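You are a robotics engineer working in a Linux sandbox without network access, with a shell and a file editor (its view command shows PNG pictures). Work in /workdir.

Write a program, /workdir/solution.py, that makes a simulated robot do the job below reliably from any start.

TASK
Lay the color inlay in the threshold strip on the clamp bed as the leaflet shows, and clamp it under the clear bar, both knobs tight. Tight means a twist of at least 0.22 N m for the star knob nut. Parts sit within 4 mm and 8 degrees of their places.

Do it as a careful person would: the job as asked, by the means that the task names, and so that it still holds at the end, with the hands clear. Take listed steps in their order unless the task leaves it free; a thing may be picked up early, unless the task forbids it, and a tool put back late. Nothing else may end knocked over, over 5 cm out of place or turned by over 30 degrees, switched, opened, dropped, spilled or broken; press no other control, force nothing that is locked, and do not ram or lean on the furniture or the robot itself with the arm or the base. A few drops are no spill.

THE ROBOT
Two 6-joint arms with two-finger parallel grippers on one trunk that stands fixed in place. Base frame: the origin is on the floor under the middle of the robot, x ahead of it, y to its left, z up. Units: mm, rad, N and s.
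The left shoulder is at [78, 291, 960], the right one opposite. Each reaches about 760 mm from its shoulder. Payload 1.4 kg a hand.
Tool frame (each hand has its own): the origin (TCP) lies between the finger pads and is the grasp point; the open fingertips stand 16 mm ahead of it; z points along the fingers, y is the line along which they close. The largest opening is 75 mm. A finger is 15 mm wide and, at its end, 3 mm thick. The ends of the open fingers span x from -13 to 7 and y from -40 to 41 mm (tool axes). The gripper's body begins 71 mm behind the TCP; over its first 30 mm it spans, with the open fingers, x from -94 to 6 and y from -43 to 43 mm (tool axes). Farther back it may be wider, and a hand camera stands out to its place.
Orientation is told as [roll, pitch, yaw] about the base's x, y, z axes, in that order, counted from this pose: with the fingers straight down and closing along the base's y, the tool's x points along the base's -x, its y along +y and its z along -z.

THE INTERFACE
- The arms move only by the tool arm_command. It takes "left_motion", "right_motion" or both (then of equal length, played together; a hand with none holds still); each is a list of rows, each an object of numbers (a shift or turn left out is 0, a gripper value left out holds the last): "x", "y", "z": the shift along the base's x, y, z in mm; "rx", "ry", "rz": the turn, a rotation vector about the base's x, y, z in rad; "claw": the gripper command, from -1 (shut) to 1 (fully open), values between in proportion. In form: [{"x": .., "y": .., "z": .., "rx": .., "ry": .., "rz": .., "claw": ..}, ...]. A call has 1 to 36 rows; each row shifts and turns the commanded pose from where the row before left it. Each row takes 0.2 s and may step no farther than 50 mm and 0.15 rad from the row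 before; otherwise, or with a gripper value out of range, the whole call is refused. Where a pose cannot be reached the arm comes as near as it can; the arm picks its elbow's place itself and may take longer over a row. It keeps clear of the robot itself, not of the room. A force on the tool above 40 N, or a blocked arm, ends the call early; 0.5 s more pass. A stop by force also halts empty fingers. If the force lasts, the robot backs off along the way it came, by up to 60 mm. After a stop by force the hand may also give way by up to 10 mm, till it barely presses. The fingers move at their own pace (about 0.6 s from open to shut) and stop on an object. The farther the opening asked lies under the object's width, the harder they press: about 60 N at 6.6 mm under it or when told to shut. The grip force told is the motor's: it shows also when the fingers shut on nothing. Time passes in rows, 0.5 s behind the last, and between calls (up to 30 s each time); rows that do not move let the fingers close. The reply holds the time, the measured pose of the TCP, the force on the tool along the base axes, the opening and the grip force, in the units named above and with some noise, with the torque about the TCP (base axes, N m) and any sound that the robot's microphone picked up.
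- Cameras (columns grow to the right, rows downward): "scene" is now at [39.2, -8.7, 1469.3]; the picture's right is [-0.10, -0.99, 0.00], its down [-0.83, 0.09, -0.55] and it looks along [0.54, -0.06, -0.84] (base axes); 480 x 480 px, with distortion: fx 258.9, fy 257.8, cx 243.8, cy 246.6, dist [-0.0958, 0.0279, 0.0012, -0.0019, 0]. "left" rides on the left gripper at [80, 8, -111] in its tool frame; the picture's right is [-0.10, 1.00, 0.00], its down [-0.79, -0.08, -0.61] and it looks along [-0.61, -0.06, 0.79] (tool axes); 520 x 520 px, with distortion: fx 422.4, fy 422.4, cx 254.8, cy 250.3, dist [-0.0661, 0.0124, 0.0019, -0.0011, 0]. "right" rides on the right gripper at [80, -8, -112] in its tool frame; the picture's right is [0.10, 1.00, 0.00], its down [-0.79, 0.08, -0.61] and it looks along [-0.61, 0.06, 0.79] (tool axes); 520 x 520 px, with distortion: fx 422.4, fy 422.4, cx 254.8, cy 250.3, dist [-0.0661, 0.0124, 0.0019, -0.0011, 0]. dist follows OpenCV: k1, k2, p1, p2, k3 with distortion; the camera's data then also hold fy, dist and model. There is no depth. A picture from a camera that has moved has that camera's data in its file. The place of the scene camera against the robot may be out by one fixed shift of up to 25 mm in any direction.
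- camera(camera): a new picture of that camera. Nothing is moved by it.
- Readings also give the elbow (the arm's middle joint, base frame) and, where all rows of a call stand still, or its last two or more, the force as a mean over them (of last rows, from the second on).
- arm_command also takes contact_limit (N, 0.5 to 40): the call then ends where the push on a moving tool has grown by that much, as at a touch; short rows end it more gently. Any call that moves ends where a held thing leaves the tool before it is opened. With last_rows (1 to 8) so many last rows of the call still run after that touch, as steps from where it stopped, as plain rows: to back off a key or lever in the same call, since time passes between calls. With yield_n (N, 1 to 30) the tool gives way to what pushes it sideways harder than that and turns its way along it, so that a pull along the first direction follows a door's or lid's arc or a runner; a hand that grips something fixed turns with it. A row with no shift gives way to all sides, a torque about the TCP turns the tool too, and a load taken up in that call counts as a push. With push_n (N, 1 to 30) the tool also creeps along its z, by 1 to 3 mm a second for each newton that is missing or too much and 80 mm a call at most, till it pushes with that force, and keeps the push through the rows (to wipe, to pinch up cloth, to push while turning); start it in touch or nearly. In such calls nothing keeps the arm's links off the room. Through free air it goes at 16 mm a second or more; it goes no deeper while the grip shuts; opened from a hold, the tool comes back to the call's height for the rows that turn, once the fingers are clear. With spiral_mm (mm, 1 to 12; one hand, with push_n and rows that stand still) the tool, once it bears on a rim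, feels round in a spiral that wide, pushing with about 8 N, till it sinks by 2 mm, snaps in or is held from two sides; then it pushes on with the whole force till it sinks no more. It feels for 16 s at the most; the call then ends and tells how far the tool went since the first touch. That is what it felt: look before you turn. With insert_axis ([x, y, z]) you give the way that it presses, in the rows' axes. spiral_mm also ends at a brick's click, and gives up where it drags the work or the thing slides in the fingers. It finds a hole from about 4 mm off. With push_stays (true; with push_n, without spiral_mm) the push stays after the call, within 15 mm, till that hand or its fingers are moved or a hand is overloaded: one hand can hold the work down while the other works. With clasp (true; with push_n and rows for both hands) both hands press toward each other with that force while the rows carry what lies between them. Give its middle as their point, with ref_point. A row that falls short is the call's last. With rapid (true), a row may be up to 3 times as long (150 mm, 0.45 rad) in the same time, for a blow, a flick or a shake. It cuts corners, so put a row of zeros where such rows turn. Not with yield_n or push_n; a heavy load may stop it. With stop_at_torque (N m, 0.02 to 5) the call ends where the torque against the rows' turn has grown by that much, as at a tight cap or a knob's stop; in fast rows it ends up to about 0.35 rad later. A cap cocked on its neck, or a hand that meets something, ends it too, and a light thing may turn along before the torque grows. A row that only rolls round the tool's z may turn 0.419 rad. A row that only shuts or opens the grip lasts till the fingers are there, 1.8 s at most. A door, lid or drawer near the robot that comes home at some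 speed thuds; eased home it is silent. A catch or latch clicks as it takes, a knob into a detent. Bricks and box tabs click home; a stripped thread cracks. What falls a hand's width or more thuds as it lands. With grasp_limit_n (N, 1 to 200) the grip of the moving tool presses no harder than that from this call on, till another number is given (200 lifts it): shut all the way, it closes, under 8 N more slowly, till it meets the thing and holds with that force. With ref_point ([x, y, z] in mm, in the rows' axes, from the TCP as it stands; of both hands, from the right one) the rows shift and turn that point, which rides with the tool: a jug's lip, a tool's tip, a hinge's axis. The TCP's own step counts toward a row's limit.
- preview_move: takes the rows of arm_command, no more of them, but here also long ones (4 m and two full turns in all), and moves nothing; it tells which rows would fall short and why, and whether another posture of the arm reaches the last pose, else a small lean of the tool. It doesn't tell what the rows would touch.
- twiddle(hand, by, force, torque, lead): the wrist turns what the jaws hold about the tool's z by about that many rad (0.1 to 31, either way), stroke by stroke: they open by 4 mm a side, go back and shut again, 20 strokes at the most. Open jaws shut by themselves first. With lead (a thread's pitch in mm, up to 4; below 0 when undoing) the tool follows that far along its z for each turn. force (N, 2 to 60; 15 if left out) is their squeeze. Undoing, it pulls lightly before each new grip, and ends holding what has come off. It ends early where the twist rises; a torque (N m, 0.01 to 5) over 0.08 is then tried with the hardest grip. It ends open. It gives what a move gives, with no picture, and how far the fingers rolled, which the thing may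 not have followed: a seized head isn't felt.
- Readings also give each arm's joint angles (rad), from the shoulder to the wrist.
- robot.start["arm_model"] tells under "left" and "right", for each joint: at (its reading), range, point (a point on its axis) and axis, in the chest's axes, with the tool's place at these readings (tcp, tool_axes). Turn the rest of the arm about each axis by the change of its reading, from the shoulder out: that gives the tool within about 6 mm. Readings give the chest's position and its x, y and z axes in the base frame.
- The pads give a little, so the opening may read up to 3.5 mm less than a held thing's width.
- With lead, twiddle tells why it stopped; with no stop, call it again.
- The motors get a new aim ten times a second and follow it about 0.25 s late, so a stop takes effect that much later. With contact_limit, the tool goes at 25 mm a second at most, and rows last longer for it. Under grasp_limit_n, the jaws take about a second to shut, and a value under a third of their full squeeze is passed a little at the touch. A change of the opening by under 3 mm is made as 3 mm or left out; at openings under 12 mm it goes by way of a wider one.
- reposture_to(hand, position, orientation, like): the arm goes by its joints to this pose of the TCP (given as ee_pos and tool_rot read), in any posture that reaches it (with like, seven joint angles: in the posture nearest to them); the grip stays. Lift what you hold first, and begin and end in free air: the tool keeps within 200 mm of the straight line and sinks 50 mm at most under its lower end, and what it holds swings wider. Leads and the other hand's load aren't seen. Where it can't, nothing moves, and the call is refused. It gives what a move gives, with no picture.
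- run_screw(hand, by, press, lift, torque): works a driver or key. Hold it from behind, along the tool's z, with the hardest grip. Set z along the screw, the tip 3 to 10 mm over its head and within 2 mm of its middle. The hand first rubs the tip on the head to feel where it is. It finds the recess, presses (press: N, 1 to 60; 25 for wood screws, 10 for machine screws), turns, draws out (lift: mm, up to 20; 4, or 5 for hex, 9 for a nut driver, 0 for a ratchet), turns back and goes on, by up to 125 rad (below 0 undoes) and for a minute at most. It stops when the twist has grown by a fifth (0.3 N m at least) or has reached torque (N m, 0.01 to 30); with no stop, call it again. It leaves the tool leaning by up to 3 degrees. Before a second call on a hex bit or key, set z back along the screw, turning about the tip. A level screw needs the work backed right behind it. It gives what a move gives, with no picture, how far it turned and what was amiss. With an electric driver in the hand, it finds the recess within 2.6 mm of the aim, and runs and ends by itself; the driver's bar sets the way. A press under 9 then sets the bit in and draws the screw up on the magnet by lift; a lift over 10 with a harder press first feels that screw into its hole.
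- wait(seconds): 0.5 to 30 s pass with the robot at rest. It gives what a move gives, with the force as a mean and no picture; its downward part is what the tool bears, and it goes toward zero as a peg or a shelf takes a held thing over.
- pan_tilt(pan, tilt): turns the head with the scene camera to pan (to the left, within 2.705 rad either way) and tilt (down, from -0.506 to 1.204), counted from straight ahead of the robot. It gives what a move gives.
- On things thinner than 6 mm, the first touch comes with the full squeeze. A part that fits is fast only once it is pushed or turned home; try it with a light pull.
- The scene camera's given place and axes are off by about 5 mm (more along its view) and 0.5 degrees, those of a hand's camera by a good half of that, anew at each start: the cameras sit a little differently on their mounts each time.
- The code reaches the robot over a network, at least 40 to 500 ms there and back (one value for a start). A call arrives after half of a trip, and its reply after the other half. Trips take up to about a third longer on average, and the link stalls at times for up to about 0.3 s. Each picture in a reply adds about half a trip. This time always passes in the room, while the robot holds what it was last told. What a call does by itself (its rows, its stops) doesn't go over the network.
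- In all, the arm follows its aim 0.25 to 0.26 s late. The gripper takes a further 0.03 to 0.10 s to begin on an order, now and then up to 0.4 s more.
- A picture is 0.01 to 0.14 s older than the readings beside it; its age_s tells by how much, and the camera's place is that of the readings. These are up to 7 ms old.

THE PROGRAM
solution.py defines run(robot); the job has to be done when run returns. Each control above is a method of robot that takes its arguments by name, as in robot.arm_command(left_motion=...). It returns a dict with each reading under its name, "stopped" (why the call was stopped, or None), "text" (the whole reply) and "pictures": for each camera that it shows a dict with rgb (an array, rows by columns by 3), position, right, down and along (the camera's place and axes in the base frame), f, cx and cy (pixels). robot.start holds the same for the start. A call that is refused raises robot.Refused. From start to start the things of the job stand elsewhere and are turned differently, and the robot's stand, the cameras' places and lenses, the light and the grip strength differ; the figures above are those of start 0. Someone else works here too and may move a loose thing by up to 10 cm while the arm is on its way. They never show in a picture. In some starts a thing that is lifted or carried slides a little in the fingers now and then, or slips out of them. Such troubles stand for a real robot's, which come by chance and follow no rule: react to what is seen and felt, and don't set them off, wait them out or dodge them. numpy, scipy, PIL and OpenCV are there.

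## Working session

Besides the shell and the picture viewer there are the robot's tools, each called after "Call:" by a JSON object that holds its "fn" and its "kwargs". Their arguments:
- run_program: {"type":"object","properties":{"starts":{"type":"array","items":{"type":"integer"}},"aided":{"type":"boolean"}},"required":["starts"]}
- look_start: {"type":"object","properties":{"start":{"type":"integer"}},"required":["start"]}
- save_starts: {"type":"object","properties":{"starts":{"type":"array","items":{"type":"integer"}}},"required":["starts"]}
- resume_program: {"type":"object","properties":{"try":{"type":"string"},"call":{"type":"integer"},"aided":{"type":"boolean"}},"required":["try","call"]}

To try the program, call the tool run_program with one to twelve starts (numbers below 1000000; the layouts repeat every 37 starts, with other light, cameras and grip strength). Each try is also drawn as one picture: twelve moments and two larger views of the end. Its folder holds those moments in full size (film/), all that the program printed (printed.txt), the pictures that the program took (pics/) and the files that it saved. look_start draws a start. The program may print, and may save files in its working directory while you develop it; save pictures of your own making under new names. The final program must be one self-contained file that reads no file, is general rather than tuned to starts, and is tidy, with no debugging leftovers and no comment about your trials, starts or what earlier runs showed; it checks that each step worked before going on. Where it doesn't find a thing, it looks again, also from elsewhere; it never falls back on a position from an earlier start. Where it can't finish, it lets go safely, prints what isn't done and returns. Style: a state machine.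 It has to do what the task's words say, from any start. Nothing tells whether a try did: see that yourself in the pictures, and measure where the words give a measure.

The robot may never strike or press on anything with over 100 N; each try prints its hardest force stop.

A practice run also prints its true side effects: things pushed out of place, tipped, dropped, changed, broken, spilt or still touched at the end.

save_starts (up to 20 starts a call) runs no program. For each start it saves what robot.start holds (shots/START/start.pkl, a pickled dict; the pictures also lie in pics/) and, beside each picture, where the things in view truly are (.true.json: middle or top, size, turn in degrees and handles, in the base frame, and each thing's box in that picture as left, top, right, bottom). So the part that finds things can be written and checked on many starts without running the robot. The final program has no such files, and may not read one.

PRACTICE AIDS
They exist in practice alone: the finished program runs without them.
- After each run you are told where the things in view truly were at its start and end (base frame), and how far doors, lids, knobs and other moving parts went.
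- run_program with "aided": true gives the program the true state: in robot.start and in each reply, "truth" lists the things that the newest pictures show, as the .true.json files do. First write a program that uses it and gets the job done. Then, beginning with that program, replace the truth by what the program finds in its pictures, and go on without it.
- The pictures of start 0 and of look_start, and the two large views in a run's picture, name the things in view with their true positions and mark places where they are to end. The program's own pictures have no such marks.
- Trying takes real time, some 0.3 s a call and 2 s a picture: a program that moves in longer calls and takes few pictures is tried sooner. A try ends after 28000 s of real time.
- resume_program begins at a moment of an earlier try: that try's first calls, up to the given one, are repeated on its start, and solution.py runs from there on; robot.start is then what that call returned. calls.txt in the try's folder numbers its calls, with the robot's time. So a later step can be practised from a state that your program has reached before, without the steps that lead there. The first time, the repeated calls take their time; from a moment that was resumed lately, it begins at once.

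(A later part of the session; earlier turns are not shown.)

```bash
cd /workdir && cat src/70_plan.py src/90_job.py
```

```text
# ----------------------------------------------------------------- planning grips

LEANS = degrees(-54, 48, 6)
FINGER_PROFILE = np.array([(x, 0, z) for z in np.arange(FINGER_LENGTH, -20, -1.0)
                           for x in np.arange(6, np.interp(z, (-36, 12.4, 17), (-51, -7.5, -6.5)) - 0.1, -0.5)])
STROKE, HOVER = math.radians(120), 20.0
STAGE = [np.array((x, y, 0.0)) for x in (-122, -145, -98) for y in range(-180, 181, 45)]

Grips = collections.namedtuple("Grips", "T opening cost fit_to_lay swung")
Plan = collections.namedtuple("Plan", "cost arm T opening swung")


def raised(T, height):
    """A hand's pose backed off square to its closing axis."""
    return shifted(T, height * unit(UP - T[..., :3, 1] * T[..., 2:3, 1]))


def finger_end(lean):
    """The middle of what a leaning finger covers with its last 7 mm, at the height of its lowest point."""
    points = FINGER_PROFILE @ attitude(0, lean).T
    lowest = points[:, 2].min()
    covered = points[points[:, 2] < lowest + 7, 0]
    return (covered.min() + covered.max()) / 2, 0, lowest


FINGER_ENDS = np.array([finger_end(lean) for lean in LEANS])


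def posture_cost(arm, poses, margin=0.08):
    """Least for postures with the elbow bent, the wrist off its stops and a good view; infinite out of reach."""
    q, reachable = arm.model.joints(poses, margin)
    near_stop = np.maximum(0.25 - np.minimum(q - JOINT_LOW, JOINT_HIGH - q), 0).sum(axis=-1)
    cost = 3 * np.maximum(1.05 - q[..., 2], 0) + 15 * np.maximum(0.85 - q[..., 2], 0) + 2 * np.maximum(q[..., 2] - 2.4, 0) + 3 * near_stop
    grazing = np.maximum(0.7 + poses[..., 2, :3] @ unit(15 * UP - arm.mount[:3, 3]), 0)
    return np.where(reachable, cost + 4 * grazing + 2 * (1 + poses[..., 2, 2]), np.inf)


def grips(thing):
    """Hand poses that close on the thing where it lies, flush with its sides or askew, so that it swings flush."""
    kind, found = thing.kind, []
    cloud = apply(thing.T, kind.rim)
    for jaw in kind.jaws:
        x, y, z = thing.T[:3, :3] @ jaw.axis
        flip, lean, skew, slant, shift, depth = grid((1, -1), range(len(LEANS)), np.radians(jaw.skews),
                                                     np.radians((0, 10, -10, 20, -20)), jaw.shifts, (-1.5, 0.2, 3))
        roll = flip * np.arcsin(np.clip(z, -1, 1)) + slant
        bite = jaw.half_height + depth - 17 * abs(np.sin(slant))
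        keep = (abs(roll) < 0.85) & (bite > 3) & ((skew == 0) & (slant == 0) | (shift == 0) | kind.long)
        flip, lean, skew, slant, shift, depth, roll, bite = (a[keep] for a in (flip, lean, skew, slant, shift, depth, roll, bite))
        level = pose(apply(thing.T, jaw.centre + np.outer(shift, (1, 0, 0))), rot_z(np.arctan2(-flip * x, flip * y) + skew) @ rot_x(roll))
        T = level @ pose(-FINGER_ENDS[lean] - np.outer(depth, UP), attitude(0, LEANS[lean]))
        local = apply(inverse(level), cloud[::2])
        width = 2 * np.where(abs(local[..., 0]) < 18, abs(local[..., 1]), 0).max(axis=1)
        cost = 3 * abs(skew) + 4 * abs(slant) + 0.3 * abs(np.minimum(bite, 9.5) - 6.25) + (not jaw.fit_to_lay)
        cost += abs(shift) / 50 + (shift / 70) ** 4
        fit_to_lay = abs(slant) < 0.2 if kind.long else (skew == 0) & (slant == 0) & jaw.fit_to_lay
        swung = pose(level[:, :3, 3], rot_z(skew)) @ pose(-level[:, :3, 3]) @ thing.T
        found.append((T, np.minimum(width + 12, FULL_OPENING), cost, fit_to_lay, swung))
    return Grips(*(np.concatenate(column) for column in zip(*found)))


def hand_room(arm, poses, openings, obstacles):
    """The least distance of the hand from the obstacles, for each pose and its opening."""
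    room, openings = np.zeros(len(poses)), np.broadcast_to(np.ceil(np.divide(openings, 3)) * 3, len(poses))
    for opening in np.unique(openings):
        room[openings == opening] = clearance(poses[openings == opening], hand_points(arm, opening), obstacles)
    return room


def room_cost(room, least=0.8):
    return np.where(room > least, 0.5 * np.maximum(2.5 - room, 0), np.inf)


def worst_within(cost, steps):
    """For costs round a circle, along the first axis: the greatest on the way clockwise from each."""
    return np.max([np.roll(cost, k, axis=0) for k in range(steps + 1)], axis=0)


def cheapest(cost, count):
    order = np.argsort(cost)[:count]
    return order[np.isfinite(cost[order])]


class Planner:
    """Chooses hands and grips that bring a thing to its goal, by way of the board's front if need be."""

    def __init__(self, bench, thing, goal):
        self.bench, self.thing, self.kind, self.goal = bench, thing, thing.kind, goal
        self.goals = goal @ pose(R=rot_z(np.arange(0, math.tau - 0.1, math.radians(15) if self.kind is KNOB else self.kind.period)))
        self.failed, self.onward = [], None

    def laying(self, arm, in_hand):
        """For each pose of the thing in the hand: the cost of laying it down at the goal, and which goal that is."""
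        poses = self.goals[:, None] @ inverse(in_hand)
        cost = posture_cost(arm, poses)
        if self.kind is KNOB:
            cost = worst_within(cost, round(STROKE / math.radians(15)))
        cost[~arm.model.joints(shifted(poses, 45 * UP), 0.06)[1] | (abs(inverse(in_hand)[:, 0, 3]) > 92)] = np.inf
        width = 2 * abs(apply(in_hand[0], self.kind.rim)[:, 1]).max() if self.kind is KNOB else 2 * self.kind.corners[:, 1].max()
        neighbours = [thing for thing in self.bench.things if thing.laid and thing.kind in PIECES and self.kind in PIECES]
        can = np.isfinite(cost)
        if can.any():
            obstacles = self.bench.obstacles([self.thing, *neighbours])
            cost[can] += room_cost(hand_room(arm, poses[can], min(width, 40 if self.kind is KNOB else 99) + 6, obstacles), -0.3)
        if neighbours and can.any():
            bodies = [(thing.kind.solids[0], thing.T) for thing in neighbours]
            cost[can] += 0.8 * np.clip(0.5 - clearance(poses[can], finger_points(PIECE_WIDTH - 4), bodies), 0, 2.5)
            cost[can] += room_cost(hand_room(arm, poses[can], PIECE_WIDTH + 6, bodies))
        return cost.min(axis=0), self.goals[cost.argmin(axis=0)]

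    def stage_places(self):
        """Free places at the board's front, and the cost of going on from each at each heading."""
        yaws = degrees(0, 345, 15)
        poses = pose(np.array(STAGE)[:, None], rot_z(yaws))
        room = clearance(poses, self.kind.surface + 2 * UP, self.bench.bodies([self.thing]) + [(BED, np.eye(4))])
        cost = np.where(room > 14, np.maximum(45 - room, 0) / 15, np.inf)
        cost[off_board(apply(poses, self.kind.corners)).max(axis=-1) > -3] = np.inf
        if self.onward is None:
            upright = Thing(self.kind)
            upright.T = np.eye(4)
            options, self.onward = grips(upright), np.full(cost.shape, 8.0)
            use = options.fit_to_lay & (options.T[:, 2, 2] < -0.8) & (options.cost < 1.2)
            for arm in self.bench.arms:
                laying = self.laying(arm, inverse(options.T[use]) @ options.swung[use])[0] + options.cost[use]
                for k in cheapest(laying, 24):
                    self.onward = np.minimum(self.onward, laying[k] + posture_cost(arm, poses @ options.T[use][k]))
        return cost + self.onward

    def staging(self, arm, in_hand):
        """For each pose of the thing in the hand: the cost of putting it down at the front, and the hand's pose for that."""
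        places = self.stage_places()
        attitudes = attitude(*grid(degrees(-180, 165, 15), degrees(-42, 42, 14), degrees(-45, 45, 15)))
        best_cost, best_pose = np.full(len(in_hand), np.inf), np.zeros_like(in_hand)
        R = attitudes[:, None] @ in_hand[:, :3, :3]
        tip = np.arccos(np.clip(R[..., 2, 2], -1, 1))
        righting = rot_exp(unit(np.cross(R[..., 2], UP)) * np.where(tip < 0.2, tip, 0)[..., None])
        R, hand = righting @ R, righting @ attitudes[:, None]
        tip = np.where(tip < 0.2, 0, tip)
        turn = np.rint(np.degrees(np.arctan2(R[..., 1, 0] - R[..., 0, 1], R[..., 0, 0] + R[..., 1, 1])) / 15).astype(int) % 24
        under = (R[..., 2, :] @ self.kind.corners.T).min(axis=-1)
        grip = (R @ (inverse(in_hand)[:, :3, 3:] - self.kind.middle[:, None] * (1, ))) [..., 0]
        fall = np.maximum(1.5 - (grip[..., 2] + R[..., 2, :] @ self.kind.middle - under + (hand[..., 2, :] @ finger_points(40).T).min(axis=-1)), 0)
        grip[..., 2] += R[..., 2, :] @ self.kind.middle - under + fall
        own = 4 * tip + 6 * logistic(10 * (tip - 0.85)) + 0.3 * fall
        for place in cheapest(places.min(axis=1), 6):
            reach = posture_cost(arm, pose(STAGE[place] + 15 * UP, attitudes))
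            cost = own + reach[:, None] + places[place][turn]
            for _ in range(3):
                k, n = cost.argmin(axis=0), np.arange(len(in_hand))
                poses = pose(STAGE[place] + grip[k, n], hand[k, n])
                total = cost[k, n] - np.where(np.isfinite(cost[k, n]), reach[k], 0) + posture_cost(arm, poses)
                total += room_cost(hand_room(arm, poses, 45, self.bench.obstacles([self.thing])), 0.2)
                better = total < best_cost
                best_cost[better], best_pose[better] = total[better], poses[better]
                cost[k, n] = np.inf
        return best_cost, best_pose

    def swing_cost(self, swung):
        """A long thing that swings in the grip may brush the bed's side or the leaflet's foot, but nothing loose."""
        cost = np.where(clearance(swung, self.kind.surface, self.bench.bodies([self.thing])) > 3, 0, np.inf)
        for solid, most in ((BED_SIDES, 8), (LEAFLET, 30)):
            depth = np.maximum(-clearance(swung, self.kind.rim, [(solid, np.eye(4))]), 0)
            cost += np.where(depth < most, depth / 5, np.inf)
        return np.where(abs(swung - self.thing.T).max(axis=(1, 2)) < 0.01, 0, cost)

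    def pick(self, hovering=None):
        """The best grip on the thing where it lies, or None; a hand that hovers over it is preferred."""
        options, plans, candidates = grips(self.thing), [], []
        obstacles, in_hand = self.bench.obstacles([self.thing]), inverse(options.T) @ options.swung
        for arm in self.bench.arms:
            margin = 0.03 if arm is hovering else 0.08
            cost = options.cost + posture_cost(arm, options.T, margin)
            cost[~arm.model.joints(raised(options.T, 45), margin / 2)[1]] = np.inf
            if hovering:
                cost += np.minimum(np.linalg.norm(offset(options.T, arm.tool)[:, 3:], axis=1), 1) if arm is hovering else 1
            for failed in self.failed:
                cost += 2.0 * (np.linalg.norm(offset(options.T, failed) * (0.03, 0.03, 0.03, 1, 1, 1), axis=1) < 0.4)
            some = cheapest(cost, 700)
            if len(some):
                cost[some] += room_cost(hand_room(arm, options.T[some], options.opening[some], obstacles))
                if self.kind.long:
                    cost[some] += self.swing_cost(options.swung[some])
                some = some[cheapest(cost[some], 700)]
                candidates.append((arm, some, cost))
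                direct = some[options.fit_to_lay[some]][:250]
                if len(direct):
                    total = cost[direct] + self.laying(arm, in_hand[direct])[0]
                    plans.append((total.min(), arm, direct[total.argmin()]))
        if min([plan[0] for plan in plans], default=np.inf) > 4:
            for arm, some, cost in candidates:
                some = some[:: 1 + len(some) // 90]
                if len(some):
                    total = 2.5 + cost[some] + self.staging(arm, in_hand[some])[0]
                    plans.append((total.min(), arm, some[total.argmin()]))
        cost, arm, k = min(plans, key=lambda plan: plan[0], default=(np.inf, None, None))
        return Plan(cost, arm, options.T[k], options.opening[k], options.swung[k]) if np.isfinite(cost) else None


# ----------------------------------------------------------------- the state machine

State = enum.Enum("State", "SURVEY CHOOSE INSPECT FIND FETCH TAKE SHIFT LAY CHECK TIGHTEN RECOVER RETIRE DONE")
Step = collections.namedtuple("Step", "kind place")
STEPS = [Step(STRIP, 0), *(Step(piece, place) for piece in PIECES for place in (0, 1)),
         Step(BAR, 0), Step(KNOB, 0), Step(KNOB, 1)]
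MOST_SETBACKS, MOST_GRIPS, MOST_TOWS, EASY = 8, 14, 8, 3.2


class Job:
    """Goes through the leaflet's steps; each state does its part and names the state to follow."""

    def __init__(self, robot):
        self.robot = robot
        self.bench = Bench(robot)
        self.worker = Worker(self.bench)
        self.done, self.surveyed, self.inspected, self.tight = {}, False, False, False
        self.step = self.thing = self.planner = self.arm = self.trouble = None
        self.setbacks, self.grips, self.tows = collections.Counter(), collections.Counter(), 0

    def run(self, state=State.SURVEY):
        while state is not State.DONE:
            snapshot(self, state)  #dbg
            log("STATE", state.name, self.step and (self.step.kind.name, self.step.place), CALLS())  #dbg
            try:
                state = getattr(self, state.name.lower())()
            except (Setback, self.robot.Refused) as trouble:
                self.trouble = trouble
                log("SETBACK", trouble)  #dbg
                state = State.DONE if state is State.RETIRE else State.RECOVER
        left = [f"laying a {step.kind.name}" for step in STEPS if step not in self.done]
        left += ["tightening the knobs"] * (not self.tight)
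        print(f"Not done: {', '.join(left)} ({self.trouble})." if left else "The inlay is laid and clamped.")

    def survey(self):
        self.bench.survey()
        self.surveyed = True
        return State.CHOOSE

    def choose(self):
        """Takes up the first step that is not done, with the loose thing nearest to its place."""
        self.done = {step: thing for step, thing in self.done.items() if thing.laid}
        step = next((step for step in STEPS if step not in self.done), None)
        if step is None:
            self.step = None
            return State.TIGHTEN
        if step.kind is BAR and not self.inspected:
            return State.INSPECT
        goal = self.worker.place_of(*step)

        def remoteness(thing):
            place = thing.last_place if thing.T is None else thing.middle
            return 400 if place is None else abs(place[1] - 3 * goal[1, 3])

        if step != self.step:
            self.step = step
            self.thing = min((thing for thing in self.bench.all_of(step.kind) if not thing.laid), key=remoteness)
            self.planner = Planner(self.bench, self.thing, goal)
        return State.FIND

    def inspect(self):
        """Looks the whole inlay over before it is covered; a piece that has left its seat is to be laid again."""
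        for place in (0, 1):
            pieces = [self.done[Step(kind, place)] for kind in PIECES]
            point = np.mean([piece.middle for piece in pieces], axis=0)
            view = self.bench.look_at(self.bench.nearest_arm(point), point, 230, 0.0, 0.4)
            if view is None:
                raise Setback("the inlay cannot be looked over")
            self.worker.fit_inlay(view)
            for piece in [piece for piece in pieces if not self.worker.shows_seated(piece, view)]:
                if not self.worker.piece_is_seated(piece, view):
                    piece.forget()
        self.inspected = all(thing.laid for thing in self.done.values())
        self.step = None
        return State.CHOOSE

    def find(self):
        self.bench.search([self.thing], self.thing.last_place)
        if self.thing.T is None:
            raise Setback(f"a {self.thing.kind.name} cannot be found")
        return State.FETCH if self.thing.kind is BAR and self.thing.middle[0] > 50 else State.TAKE

    def fetch(self):
        """The bar lies behind the bed: one hand takes it there, or both bring it to the front, or it is towed first."""
        plan, clasp = self.planner.pick(), Clasp(self.bench, self.planner)
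        grip_cost = plan.cost if plan else np.inf
        if min(grip_cost, clasp.cost) > EASY and self.tows < MOST_TOWS:
            tow = Tow(self.bench, self.thing, min(grip_cost, clasp.cost) > 16)
            if tow.cost < np.inf:
                self.tows += 1
                tow.draw()
                return State.FIND
        if grip_cost <= clasp.cost + 0.5:
            return State.TAKE
        clasp.carry()
        return State.FIND

    def take(self):
        self.grips[self.step] += 1
        self.arm = self.worker.take(self.planner)
        cost = self.planner.laying(self.arm, self.arm.in_hand[None])[0][0]
        return State.LAY if cost < (6 if self.grips[self.step] < 3 else np.inf) else State.SHIFT

    def shift(self):
        """The grip will not do for laying the thing: it is put down where a better one can be had."""
        if self.grips[self.step] > MOST_GRIPS:
            raise Setback(f"no grip will do for laying the {self.thing.kind.name}")
        self.worker.put_aside(self.arm, self.planner)
        return State.FIND

    def lay(self):
        goal = self.planner.laying(self.arm, self.arm.in_hand[None])[1][0]
        if self.step.kind is STRIP:
            self.worker.lay_slab(self.arm, goal, 8)
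        elif self.step.kind is BAR:
            self.worker.lay_slab(self.arm, goal, STUD_TOP - goal[2, 3])
        elif self.step.kind is KNOB:
            self.worker.start_knob(self.arm, goal)
        else:
            self.worker.lay_piece(self.arm, goal)
        return State.CHECK

    def check(self):
        if self.step.kind is STRIP:
            in_place = self.worker.fit_inlay(self.bench.look(self.arm)).share > 0.7
        elif self.step.kind is BAR:
            in_place = self.worker.bar_is_seated(self.thing)
        elif self.step.kind is KNOB:
            in_place = self.worker.knob_is_on(self.bench.look(self.arm), self.thing)
        else:
            self.thing.seat, self.thing.laid = self.step.kind.seats[self.step.place], True
            self.thing.T, view = self.worker.place_of(*self.step), self.bench.look(self.arm)
            self.worker.fit_inlay(view)
            in_place = self.worker.piece_is_seated(self.thing, view)
        if not in_place:
            if self.step.kind is not BAR:
                self.thing.forget()
            raise Setback(f"the {self.thing.kind.name} does not lie in its place")
        self.thing.laid, self.done[self.step] = True, self.thing
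        return State.CHOOSE

    def tighten(self):
        """Takes the knobs in turn, since one that gets far ahead would lever the bar up against the other."""
        left, right = (Screw(self.bench, self.done[Step(KNOB, place)]) for place in (0, 1))
        if left.knob.T[2, 3] > Screw.NEARLY_DOWN:
            left.turn_down(Screw.NEARLY_DOWN, Screw.SNUG)
        for screw, torque in ((right, Screw.SNUG), (left, Screw.FIRM), (right, Screw.FIRM)):
            if not screw.turn_down(Screw.LOWEST, torque):
                screw.knob.laid = False
                raise Setback("a knob turns without getting tight")
        self.tight = True
        return State.RETIRE

    def recover(self):
        """Empties the hands and has another go at the step, unless it has failed too often."""
        self.setbacks[self.step] += 1
        if self.setbacks[self.step] > MOST_SETBACKS + 2:
            return State.RETIRE
        for arm in self.bench.arms if self.surveyed else ():
            self.worker.back_off(arm)
            if arm.held:
                self.worker.put_aside(arm, self.planner)
        if self.setbacks[self.step] > MOST_SETBACKS:
            return State.RETIRE
        return State.CHOOSE if self.surveyed else State.SURVEY

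    def retire(self):
        for arm in self.bench.arms:
            self.bench.park(arm)
        return State.DONE


def run(robot):
    Job(robot).run()
```

```bash
cd /workdir && cat src/80_work.py src/85_screw.py
```

```text
# ----------------------------------------------------------------- handling

STRIP_PLACE = shifted(ACROSS, BED_TOP * UP)
BAR_PLACE = shifted(STRIP_PLACE, (GROOVE_FLOOR + PIECE_HEIGHT) * UP)


def screwed(T, angle):
    """A knob's pose after turning it down its thread by an angle, or by each of several."""
    return T @ pose(np.multiply.outer(angle, -UP * PITCH / math.tau), rot_z(-angle))


def flush(kind, in_hand):
    """The pose in the hand that a thing takes if the pads square it up."""
    jaw = max(kind.jaws, key=lambda jaw: abs(in_hand[1, :3] @ jaw.axis))
    axis = in_hand[:3, :3] @ jaw.axis
    grip = apply(inverse(in_hand), 12 * UP) * (1, 0, 1) if kind.long else jaw.centre
    R = rot_exp(np.cross(axis, (0, np.sign(axis[1]), 0))) @ in_hand[:3, :3]
    return pose(apply(in_hand, grip) * (1, 0, 1) - R @ grip, R)


class Worker:
    """The single acts of the job: taking a thing, putting it down, laying it in its place."""

    def __init__(self, bench):
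        self.bench = bench
        self.strip = bench.all_of(STRIP)[0]

    def place_of(self, kind, place):
        if kind is KNOB:
            return pose((0, STUD_PLACE * (1 - 2 * place), STUD_TOP))
        return self.strip.T @ kind.seats[place] if kind in PIECES else STRIP_PLACE if kind is STRIP else BAR_PLACE

    def remeasure(self, thing, view):
        """Fits a resting thing anew in a picture; it is forgotten if it is not there."""
        self.bench.notice(view, thing)
        if thing.kind.long:
            T = refit_slab([view], thing.kind, thing.T, self.bench.covers([thing]), 14, 0.6)
            thing.forget()
            thing.T = T

    def take(self, planner):
        """Looks closely at the thing, grips and lifts it. Returns the arm that holds it."""
        bench, thing, looked = self.bench, planner.thing, None
        for _ in range(4):
            plan = planner.pick(looked)
            if plan is None:
                raise Setback(f"no grip on the {thing.kind.name} is in reach")
            arm = plan.arm
            log("plan", thing.kind.name, arm.name, plan.cost, describe(plan.T), plan.T[:3, 3], plan.opening)  #dbg
            if looked is arm and np.all(np.less(distance(raised(plan.T, 45), arm.tool), (30, 0.35))):
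                break
            bench.use(arm)
            bench.travel(arm, raised(plan.T, 45), FULL_OPENING)
            self.remeasure(thing, bench.look(arm))
            if thing.T is None:
                raise Setback(f"the {thing.kind.name} is not where it was")
            looked = arm
        planner.failed.append(plan.T)
        arm.move(raised(plan.T, 17), 10, plan.opening)
        arm.settle(raised(plan.T, 11), 1.5)
        if np.linalg.norm(arm.press(plan.T, step=4)[:3]) > 1.3:
            arm.press(plan.T)
        arm.relax()
        log("  at grip", show(offset(arm.tool, plan.T)))  #dbg
        arm.set_opening(0, thing.kind.force)
        log("  closed", arm.opening, show(offset(arm.tool, plan.T)))  #dbg
        if not max(6, plan.opening - (50 if thing.kind.long else 28)) < arm.opening < plan.opening - 3:
            self.release(arm, plan.opening)
            raise Setback(f"the grip on the {thing.kind.name} missed")
        unswung = inverse(arm.tool) @ thing.T
        arm.held, arm.in_hand = thing, inverse(arm.tool) @ plan.swung
        if thing.kind.long:
            arm.lag.load_changed()
        arm.move(shifted(arm.tool, (36 if thing.kind.long else 30) * UP))
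        self.fit_held(arm, [bench.look(arm)], [unswung, flush(thing.kind, arm.in_hand)], 0.25 if thing.kind is BAR else 0.45)
        planner.failed.pop()
        return arm

    def fit_held(self, arm, views, others=(), least_share=0.45):
        """Measures how the held thing sits in the hand, starting from how it last did and from some other poses."""
        thing, kind, starts = arm.held, arm.held.kind, [arm.in_hand, *others]
        turn = 0.02 if kind.long else 2.5 / kind.radius
        doubt = in_axes(arm.tool[:3, :3], spread(2.5, 1.5, 2, turn / 3, turn / 2, turn / 2))
        fit = best_fit(views, kind, arm.tool @ np.array(starts), doubt, self.bench.covers([thing]), 10)
        if fit.share < 0.7 and not kind.long:
            x, z, dip = grid((0, -4, 4), (0, 4), np.radians((0, -12, 12, -25, 25)))
            slid = pose(np.c_[x, 0 * x, z + 12], rot_y(dip)) @ pose(-12 * UP) @ arm.in_hand
            fit = best_fit(views, kind, [fit.T, *arm.tool @ slid], doubt, self.bench.covers([thing]), 6)
        log("  held", fit.share, fit.count, "moved", show(offset(inverse(arm.tool) @ fit.T, arm.in_hand)), "opening", arm.opening)  #dbg
        if arm.opening < 6 or fit.share < least_share:
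            raise Setback(f"the {kind.name} does not sit in the hand as it should")
        thing.T, arm.in_hand = fit.T, inverse(arm.tool) @ fit.T

    def release(self, arm, opening=None, rise=40):
        """Opens the fingers a little and draws the hand up."""
        self.bench.carry(arm)
        if arm.held and arm.held.kind.long:
            arm.lag.unload()
        arm.relax()
        arm.set_opening(arm.opening + 11 if opening is None else opening)
        arm.held = None
        arm.move(raised(arm.tool, rise), 8)
        arm.play([], 3, FULL_OPENING)

    def back_off(self, arm):
        """Draws a hand up from where it was stopped; what it has lost is forgotten, and what is stuck is let go."""
        arm.play([], 2)
        self.bench.carry(arm)
        if arm.held and arm.opening < 6:
            arm.held.forget()
            arm.held = None
            arm.lag.unload()
        T = arm.tool
        if not arm.held:
            if T[2, 3] < STUD_TOP + 40:
                self.release(arm)
        elif arm.model.joints(shifted(T, 25 * UP))[1] and arm.press(shifted(T, 25 * UP))[2] < -14:
            arm.press(T)
            self.release(arm)

    def put_aside(self, arm, planner):
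        """Puts the held thing down at the board's front, as upright as the hand can turn it.

        A long thing that touches down with one end is pressed on, so that it swivels level in the grip.
        """
        bench, thing = self.bench, arm.held
        cost, poses = planner.staging(arm, arm.in_hand[None])
        if not np.isfinite(cost[0]):
            raise Setback(f"there is no place to put the {thing.kind.name} down")
        log("stage", cost[0], describe(poses[0]), poses[0][:3, 3], np.degrees(tilt(poses[0] @ arm.in_hand)))  #dbg
        bench.travel(arm, shifted(poses[0], 25 * UP))
        bench.look(arm)
        arm.move(shifted(poses[0], 10 * UP))
        arm.press(shifted(poses[0], -UP), -0.5 * UP)
        flat = shifted(poses[0], (6 - apply(poses[0], finger_points(arm.opening))[:, 2].min()) * UP)
        if thing.kind.long and flat[2, 3] < poses[0][2, 3] - 10 and arm.model.joints(flat, 0.02)[1]:
            arm.press(flat, step=5)
            arm.in_hand = inverse(flat) @ pose(thing.T[:3, 3] * (1, 1, 0), rot_z(heading(thing.T)))
        self.release(arm)
        self.remeasure(thing, bench.look(arm))

    def hand_at(self, arm, T, height=0.0):
        return shifted(T, np.multiply.outer(height, UP)) @ inverse(arm.in_hand)

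    def post_observer(self, arm, point):
        """Brings the other hand to where its camera sees a point near the busy one. Returns the hands that look."""
        bench, other = self.bench, self.bench.other(arm)
        T = bench.vantage(other, point, 220, None, 0.6, arm)
        if T is None:
            return [arm]
        bench.travel(other, T, FULL_OPENING)
        return [arm, other]

    def lay_slab(self, arm, goal, clear):
        """Brings the strip or the bar over its pins or studs, lines it up under both cameras and lowers it."""
        bench, thing = self.bench, arm.held
        bench.travel(arm, self.hand_at(arm, goal, STUD_TOP + 12 - goal[2, 3]))
        ends = np.outer((1, -1), (thing.kind.size[0] / 2 - 18, 0, 0))
        lookers = self.post_observer(arm, np.array([0, arm.side * ends[0, 0], goal[2, 3] + clear + 15]))
        slid = [arm.in_hand @ pose((slide, 0, 0)) for slide in range(-72, 73, 8)]
        dipped = [arm.in_hand @ inverse(grip) @ pose(R=rot_y(dip)) @ grip for dip in np.radians((-9, -6, -3, 3, 6, 9))
                  for grip in [pose(-inverse(arm.in_hand)[:3, 3] * (1, 0, 0))]]
        self.fit_held(arm, [bench.look(looker) for looker in lookers], [*slid, *dipped, flush(thing.kind, arm.in_hand)])

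        def height():
            bench.carry(arm)
            log("  ends", apply(inverse(goal) @ thing.T, ends).ravel())  #dbg
            return apply(thing.T, ends)[:, 2].max() - goal[2, 3]

        turns = np.linspace(0, 2 * math.tau, 20)
        rattle = np.c_[np.c_[np.cos(turns), np.sin(turns)] * 1.5 * np.sin(turns / 4)[:, None] ** 2, np.full(20, -2.0)]
        for aside in [(0, 0), (0, 0), (0, 0), (0, 2), (0, -2), (2, 0), (-2, 0)]:
            aim = shifted(goal, (*aside, 0))
            arm.move(self.hand_at(arm, aim, clear + 6))
            self.fit_held(arm, [bench.look(looker) for looker in lookers])
            log("  over", show(offset(thing.T, goal)))  #dbg
            arm.settle(self.hand_at(arm, aim, clear + 3), 0.6)
            arm.press(self.hand_at(arm, aim, clear - 7), -UP)
            if height() < clear - 3:
                arm.follow(self.hand_at(arm, aim, np.maximum(np.linspace(clear - 7, 7 - clear, 20), 0)), rattle, 2)
                self.fit_held(arm, [bench.look(looker) for looker in lookers])
                if height() < max(3, clear - 7):
                    self.release(arm)
                    thing.T = STRIP_PLACE if thing is self.strip else goal
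                    return
        raise Setback(f"the {thing.kind.name} does not go down in its place")

    def bar_is_seated(self, bar):
        """Looks at both ends of the bar: whether it lies round its studs and flat on the pieces."""
        bench, ends = self.bench, np.outer((1, -1), (STUD_PLACE, 0, 0))
        views = [bench.look_at(bench.nearest_arm(end), end, 220, None, 0.6) for end in apply(BAR_PLACE, ends)]
        starts = [BAR_PLACE @ pose((a + b) / 2 * UP, rot_y((b - a) / (2 * STUD_PLACE)))
                  for a, b in itertools.product((0, 6, 12, 19), repeat=2)]
        fit = best_fit([view for view in views if view], BAR, starts, spread(2, 2, 2, 0.015, 0.01, 0.01), bench.covers([bar]), 8)
        off = abs(apply(fit.T, ends) - apply(BAR_PLACE, ends)).max()
        log("  bar", fit.share, fit.count, (apply(fit.T, ends) - apply(BAR_PLACE, ends)).ravel())  #dbg
        bar.T = fit.T if off > 3 else BAR_PLACE
        return fit.share > 0.45 and off < 3

    def start_knob(self, arm, goal):
        """Sets a knob on its stud and gives it one stroke, till a light pull shows that the thread has it."""
        bench, knob = self.bench, arm.held
        bench.travel(arm, self.hand_at(arm, goal, HOVER))
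        for aside in [(0, 0), (0, 0), (2.5, 0), (-2.5, 0), (0, 2.5), (0, -2.5)]:
            aim = shifted(goal, (*aside, 0))
            arm.move(self.hand_at(arm, aim, 9))
            self.fit_held(arm, [bench.look(arm)])
            arm.settle(self.hand_at(arm, aim, 3))
            if arm.press(self.hand_at(arm, aim, -1), -2 * UP)[2] > 5:
                raise Setback("something is in the way of the knob")
            arm.follow(self.hand_at(arm, screwed(aim, np.linspace(0, STROKE, 25)), -1), -2 * UP)
            T = arm.tool
            if arm.press(T, 3 * UP)[2] < 4:
                arm.press(T)
                self.release(arm, rise=HOVER)
                knob.T = screwed(goal, STROKE)
                return
            arm.follow(self.hand_at(arm, aim @ pose(R=rot_z(np.linspace(-STROKE, 0, 20))), 9))
        raise Setback("the knob does not take its thread")

    def knob_is_on(self, view, knob):
        """Whether the knob that was let go shows upright on its stud; if it does, its turn is taken from the picture."""
        fit = best_fit([view], KNOB, screwed(knob.T, np.radians((0, -15, 15))), spread(1, 1, 1, 0.01, 0.01, 0.2),
                       self.bench.covers([knob]), 6)
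        log("  knob", fit.share, fit.count, show(offset(fit.T, knob.T)))  #dbg
        if fit.share < 0.4:
            return False
        knob.T = screwed(knob.T, -offset(fit.T, knob.T)[5])
        return True

    def inlaid(self):
        return [thing for thing in self.bench.things if thing.laid and thing.kind in PIECES]

    def fit_inlay(self, view):
        """Fits the strip and the pieces in it as one body, so that they agree with this picture."""
        bench, parts = self.bench, [self.strip] + self.inlaid()
        outlines = [(part.seat, thing_outline(part.kind, part.T, bench.covers([part]))) for part in parts]

        def outline(view, eye, reach):
            for M, own in outlines:
                for points, tangents, out, likeness in own(view, apply(inverse(M), eye), reach):
                    yield apply(M, points), tangents @ M[:3, :3].T, out @ M[:3, :3].T, likeness

        starts = [(self.strip.T, narrowing(8)), *((shifted(STRIP_PLACE, (0, y, 0)), (4, 2, 2)) for y in (-1.5, 0, 1.5))]
        doubt = spread(0.7, 0.7, 0.3, 0.002, 0.002, 0.005)
        fit = max((fit_edges([view], T, outline, doubt, reaches, STRIP_PLACE) for T, reaches in starts), key=lambda fit: fit.count)
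        log("  inlay", fit.share, fit.count, show(offset(fit.T, STRIP_PLACE)))  #dbg
        if fit.share > 0.5:
            for part in parts:
                part.T = fit.T @ part.seat
        return fit

    def lay_piece(self, arm, goal):
        """Sets a piece into the groove by feel.

        It comes down tipped, a little aside and inward of its seat, so that its near edge is sure to
        enter. That edge is drawn against its wall, the piece is levelled and slid out to its neighbour.
        """
        bench, kind = self.bench, arm.held.kind
        seat = inverse(self.strip.T) @ goal
        inward = -np.sign(seat[0, 3]) * np.eye(3)[0]
        slides = np.arange(-2, 12, 0.25)
        ends = [(solid, self.strip.T) for solid in STRIP.solids[3:]] + [(p.kind.solids[0], p.T) for p in self.inlaid()]
        room = clearance(self.strip.T @ shifted(seat, np.outer(slides, inward)), kind.rim, ends)
        gap, home, snug = slides[np.minimum(room, 4).argmax()], slides[(room > 0).argmax()], room.max() < 4
        near_side = -np.sign(goal[0, 1])
        outward, to_wall = -self.strip.T[:3, :3] @ inward, near_side * goal[:3, 1]

        def hand(height, slide=gap, aside=2.5, tip=math.radians(4.5)):
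            across = -near_side * aside
            T = shifted(seat, slide * inward) @ pose((kind.slant * across, across, height), rot_x(-near_side * tip))
            return self.hand_at(arm, self.strip.T @ T)

        log("  gap", gap, home, room.max())  #dbg
        bench.travel(arm, hand(40))
        for _ in range(3):
            arm.move(hand(18))
            view = bench.look(arm)
            self.fit_inlay(view)
            self.fit_held(arm, [view])
            arm.settle(hand(16), 0.8 if snug else 1.5)
            if not snug:
                arm.settle(hand(7), 1.0)
            if arm.press(hand(1), -1.0 * UP)[2] > 5:
                continue
            arm.press(hand(1.2, aside=-0.5), 1.6 * to_wall - 0.7 * UP)
            arm.press(hand(0, aside=-0.5, tip=0), 0.8 * to_wall - 1.8 * UP)
            if not snug:
                arm.press(hand(0, home, 0, 0), 1.6 * outward - 0.7 * UP)
            return self.release(arm)
        raise Setback(f"the {kind.name} does not go into the groove")

    def shows_seated(self, piece, view):
        """Whether a piece looks more like lying in its seat than like riding on a rim."""
        inward, covers, fits = -np.sign(piece.seat[0, 3]) * np.eye(3)[0], self.bench.covers([piece]), []
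        for asides, doubt in (((0,), spread(0.5, 2, 0.15, 0.003, 0.003, 0.02)),
                              ((-8, -5, -2, 2, 5, 8), spread(1.5, 2, 0.15, 0.003, 0.003, 0.04))):
            starts = [shifted(piece.seat, slide * inward) @ pose((0, aside, 1.5 * bool(aside)), rot_x(0.1 * np.sign(aside)))
                      for slide in (0, 2.5, 5) for aside in asides]
            fits.append(best_fit([view], piece.kind, self.strip.T @ np.array(starts), doubt, covers, 6))
        seated, riding = fits
        astray = abs(apply(inverse(self.strip.T), riding.T[:3, 3])[1]) > 2 and riding.share > seated.share + 0.15
        log("  lies", seated.share, seated.count, "riding", riding.share, riding.count, astray, "slide", (seated.T[:3, 3] - piece.T[:3, 3]) @ self.strip.T[:3, :3] @ inward)  #dbg
        return seated.share > 0.6 and not astray

    def piece_is_seated(self, piece, view):
        """Whether the piece shows in its seat in this picture, or else in one from another side."""
        if self.shows_seated(piece, view):
            return True
        arm = self.bench.nearest_arm(piece.middle)
        for yaw, slant in ((0.0, 0.4), (1.3 * arm.side, 0.1)):
            view = self.bench.look_at(arm, piece.middle, 190, yaw, slant)
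            if view and self.fit_inlay(view) and self.shows_seated(piece, view):
                return True
        return False


class Screw:
    """A knob on its stud, turned stroke by stroke by the hand that reaches round it best."""

    OPENING, GRIP, RESERVE = 52.0, 45, math.radians(25)
    SNUG, FIRM = 0.25, 0.48
    NEARLY_DOWN, LOWEST = STUD_TOP - 5.0, STUD_TOP - 11.0

    def __init__(self, bench, knob):
        self.bench, self.knob = bench, knob
        yaws, ways = degrees(0, 350, 10), []
        for arm in bench.arms:
            poses = np.swapaxes([self.hand(yaws, lean) for lean in range(len(LEANS))], 0, 1)
            cost = np.maximum(posture_cost(arm, poses), posture_cost(arm, shifted(poses, HOVER * UP)))
            cost += room_cost(clearance(poses, hand_points(arm, self.OPENING), bench.obstacles([knob])), 3)
            cost = worst_within(cost, math.ceil((STROKE + self.RESERVE) / yaws[1]))
            yaw, lean = np.unravel_index(cost.argmin(), cost.shape)
            ways.append((cost.min(), arm, lean, yaws[yaw]))
        cost, self.arm, self.lean, self.first = min(ways, key=lambda way: way[0])
        log("screw", self.arm.name, cost, np.degrees(LEANS[self.lean]), np.degrees(self.first))  #dbg
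        if not np.isfinite(cost):
            raise Setback("no hand reaches round the knob")
        self.last, self.yaw = self.first - STROKE - self.RESERVE, self.first

    def hand(self, yaw, lean=None):
        lean = self.lean if lean is None else lean
        return pose(self.knob.T[:3, 3] + HUB_HEIGHT * UP, rot_z(yaw)) @ pose(-FINGER_ENDS[lean], attitude(0, LEANS[lean]))

    def first_flat(self):
        """The first yaw of the hand's range at which the pads lie on the star's flats."""
        return self.first - (self.first - heading(self.knob.T)) % KNOB.period

    def grip(self):
        self.arm.set_opening(0, self.GRIP)
        if not 31 < self.arm.opening < 41:
            self.knob.forget()
            raise Setback("the knob is not on its stud")

    def twist(self, angle):
        """Turns the knob clockwise, with a new grip where the hand's range is used up. Returns the torque that it then bears."""
        if self.yaw < self.last + 0.1:
            self.arm.relax()
            self.arm.play([], 1, self.OPENING)
            self.arm.follow(self.hand(np.linspace(self.yaw, self.first_flat(), 22)))
            self.yaw = self.first_flat()
            self.grip()
        angle = min(angle, self.yaw - self.last)
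        self.arm.follow(self.hand(np.linspace(self.yaw, self.yaw - angle, 2 + int(angle / 0.105))), -0.5 * UP, 2)
        self.knob.T, self.yaw = screwed(self.knob.T, angle), self.yaw - angle
        log("  twist", self.knob.T[2, 3], np.degrees(self.yaw), show(offset(self.arm.tool, self.hand(self.yaw))), self.arm.moment[2], self.arm.opening)  #dbg
        return self.arm.moment[2]

    def turn_down(self, level, torque):
        """Turns the knob till it is down to the level or has borne the torque twice running. Returns whether it has."""
        bench, arm, self.yaw = self.bench, self.arm, self.first_flat()
        bench.use(arm)
        bench.travel(arm, shifted(self.hand(self.yaw), HOVER * UP), self.OPENING)
        bench.look(arm)
        arm.settle(shifted(self.hand(self.yaw), 14 * UP), 1.5)
        arm.move(self.hand(self.yaw))
        self.grip()
        borne, step = 0, 8
        while borne < 2 and self.knob.T[2, 3] > level:
            borne = borne + 1 if self.twist(math.radians(step)) > torque else 0
            step = 6 if borne else 75 if self.knob.T[2, 3] > self.NEARLY_DOWN else 25
        arm.relax()
        arm.set_opening(self.OPENING)
        arm.move(shifted(self.hand(self.yaw), 2 * HOVER * UP))
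        return borne == 2
```

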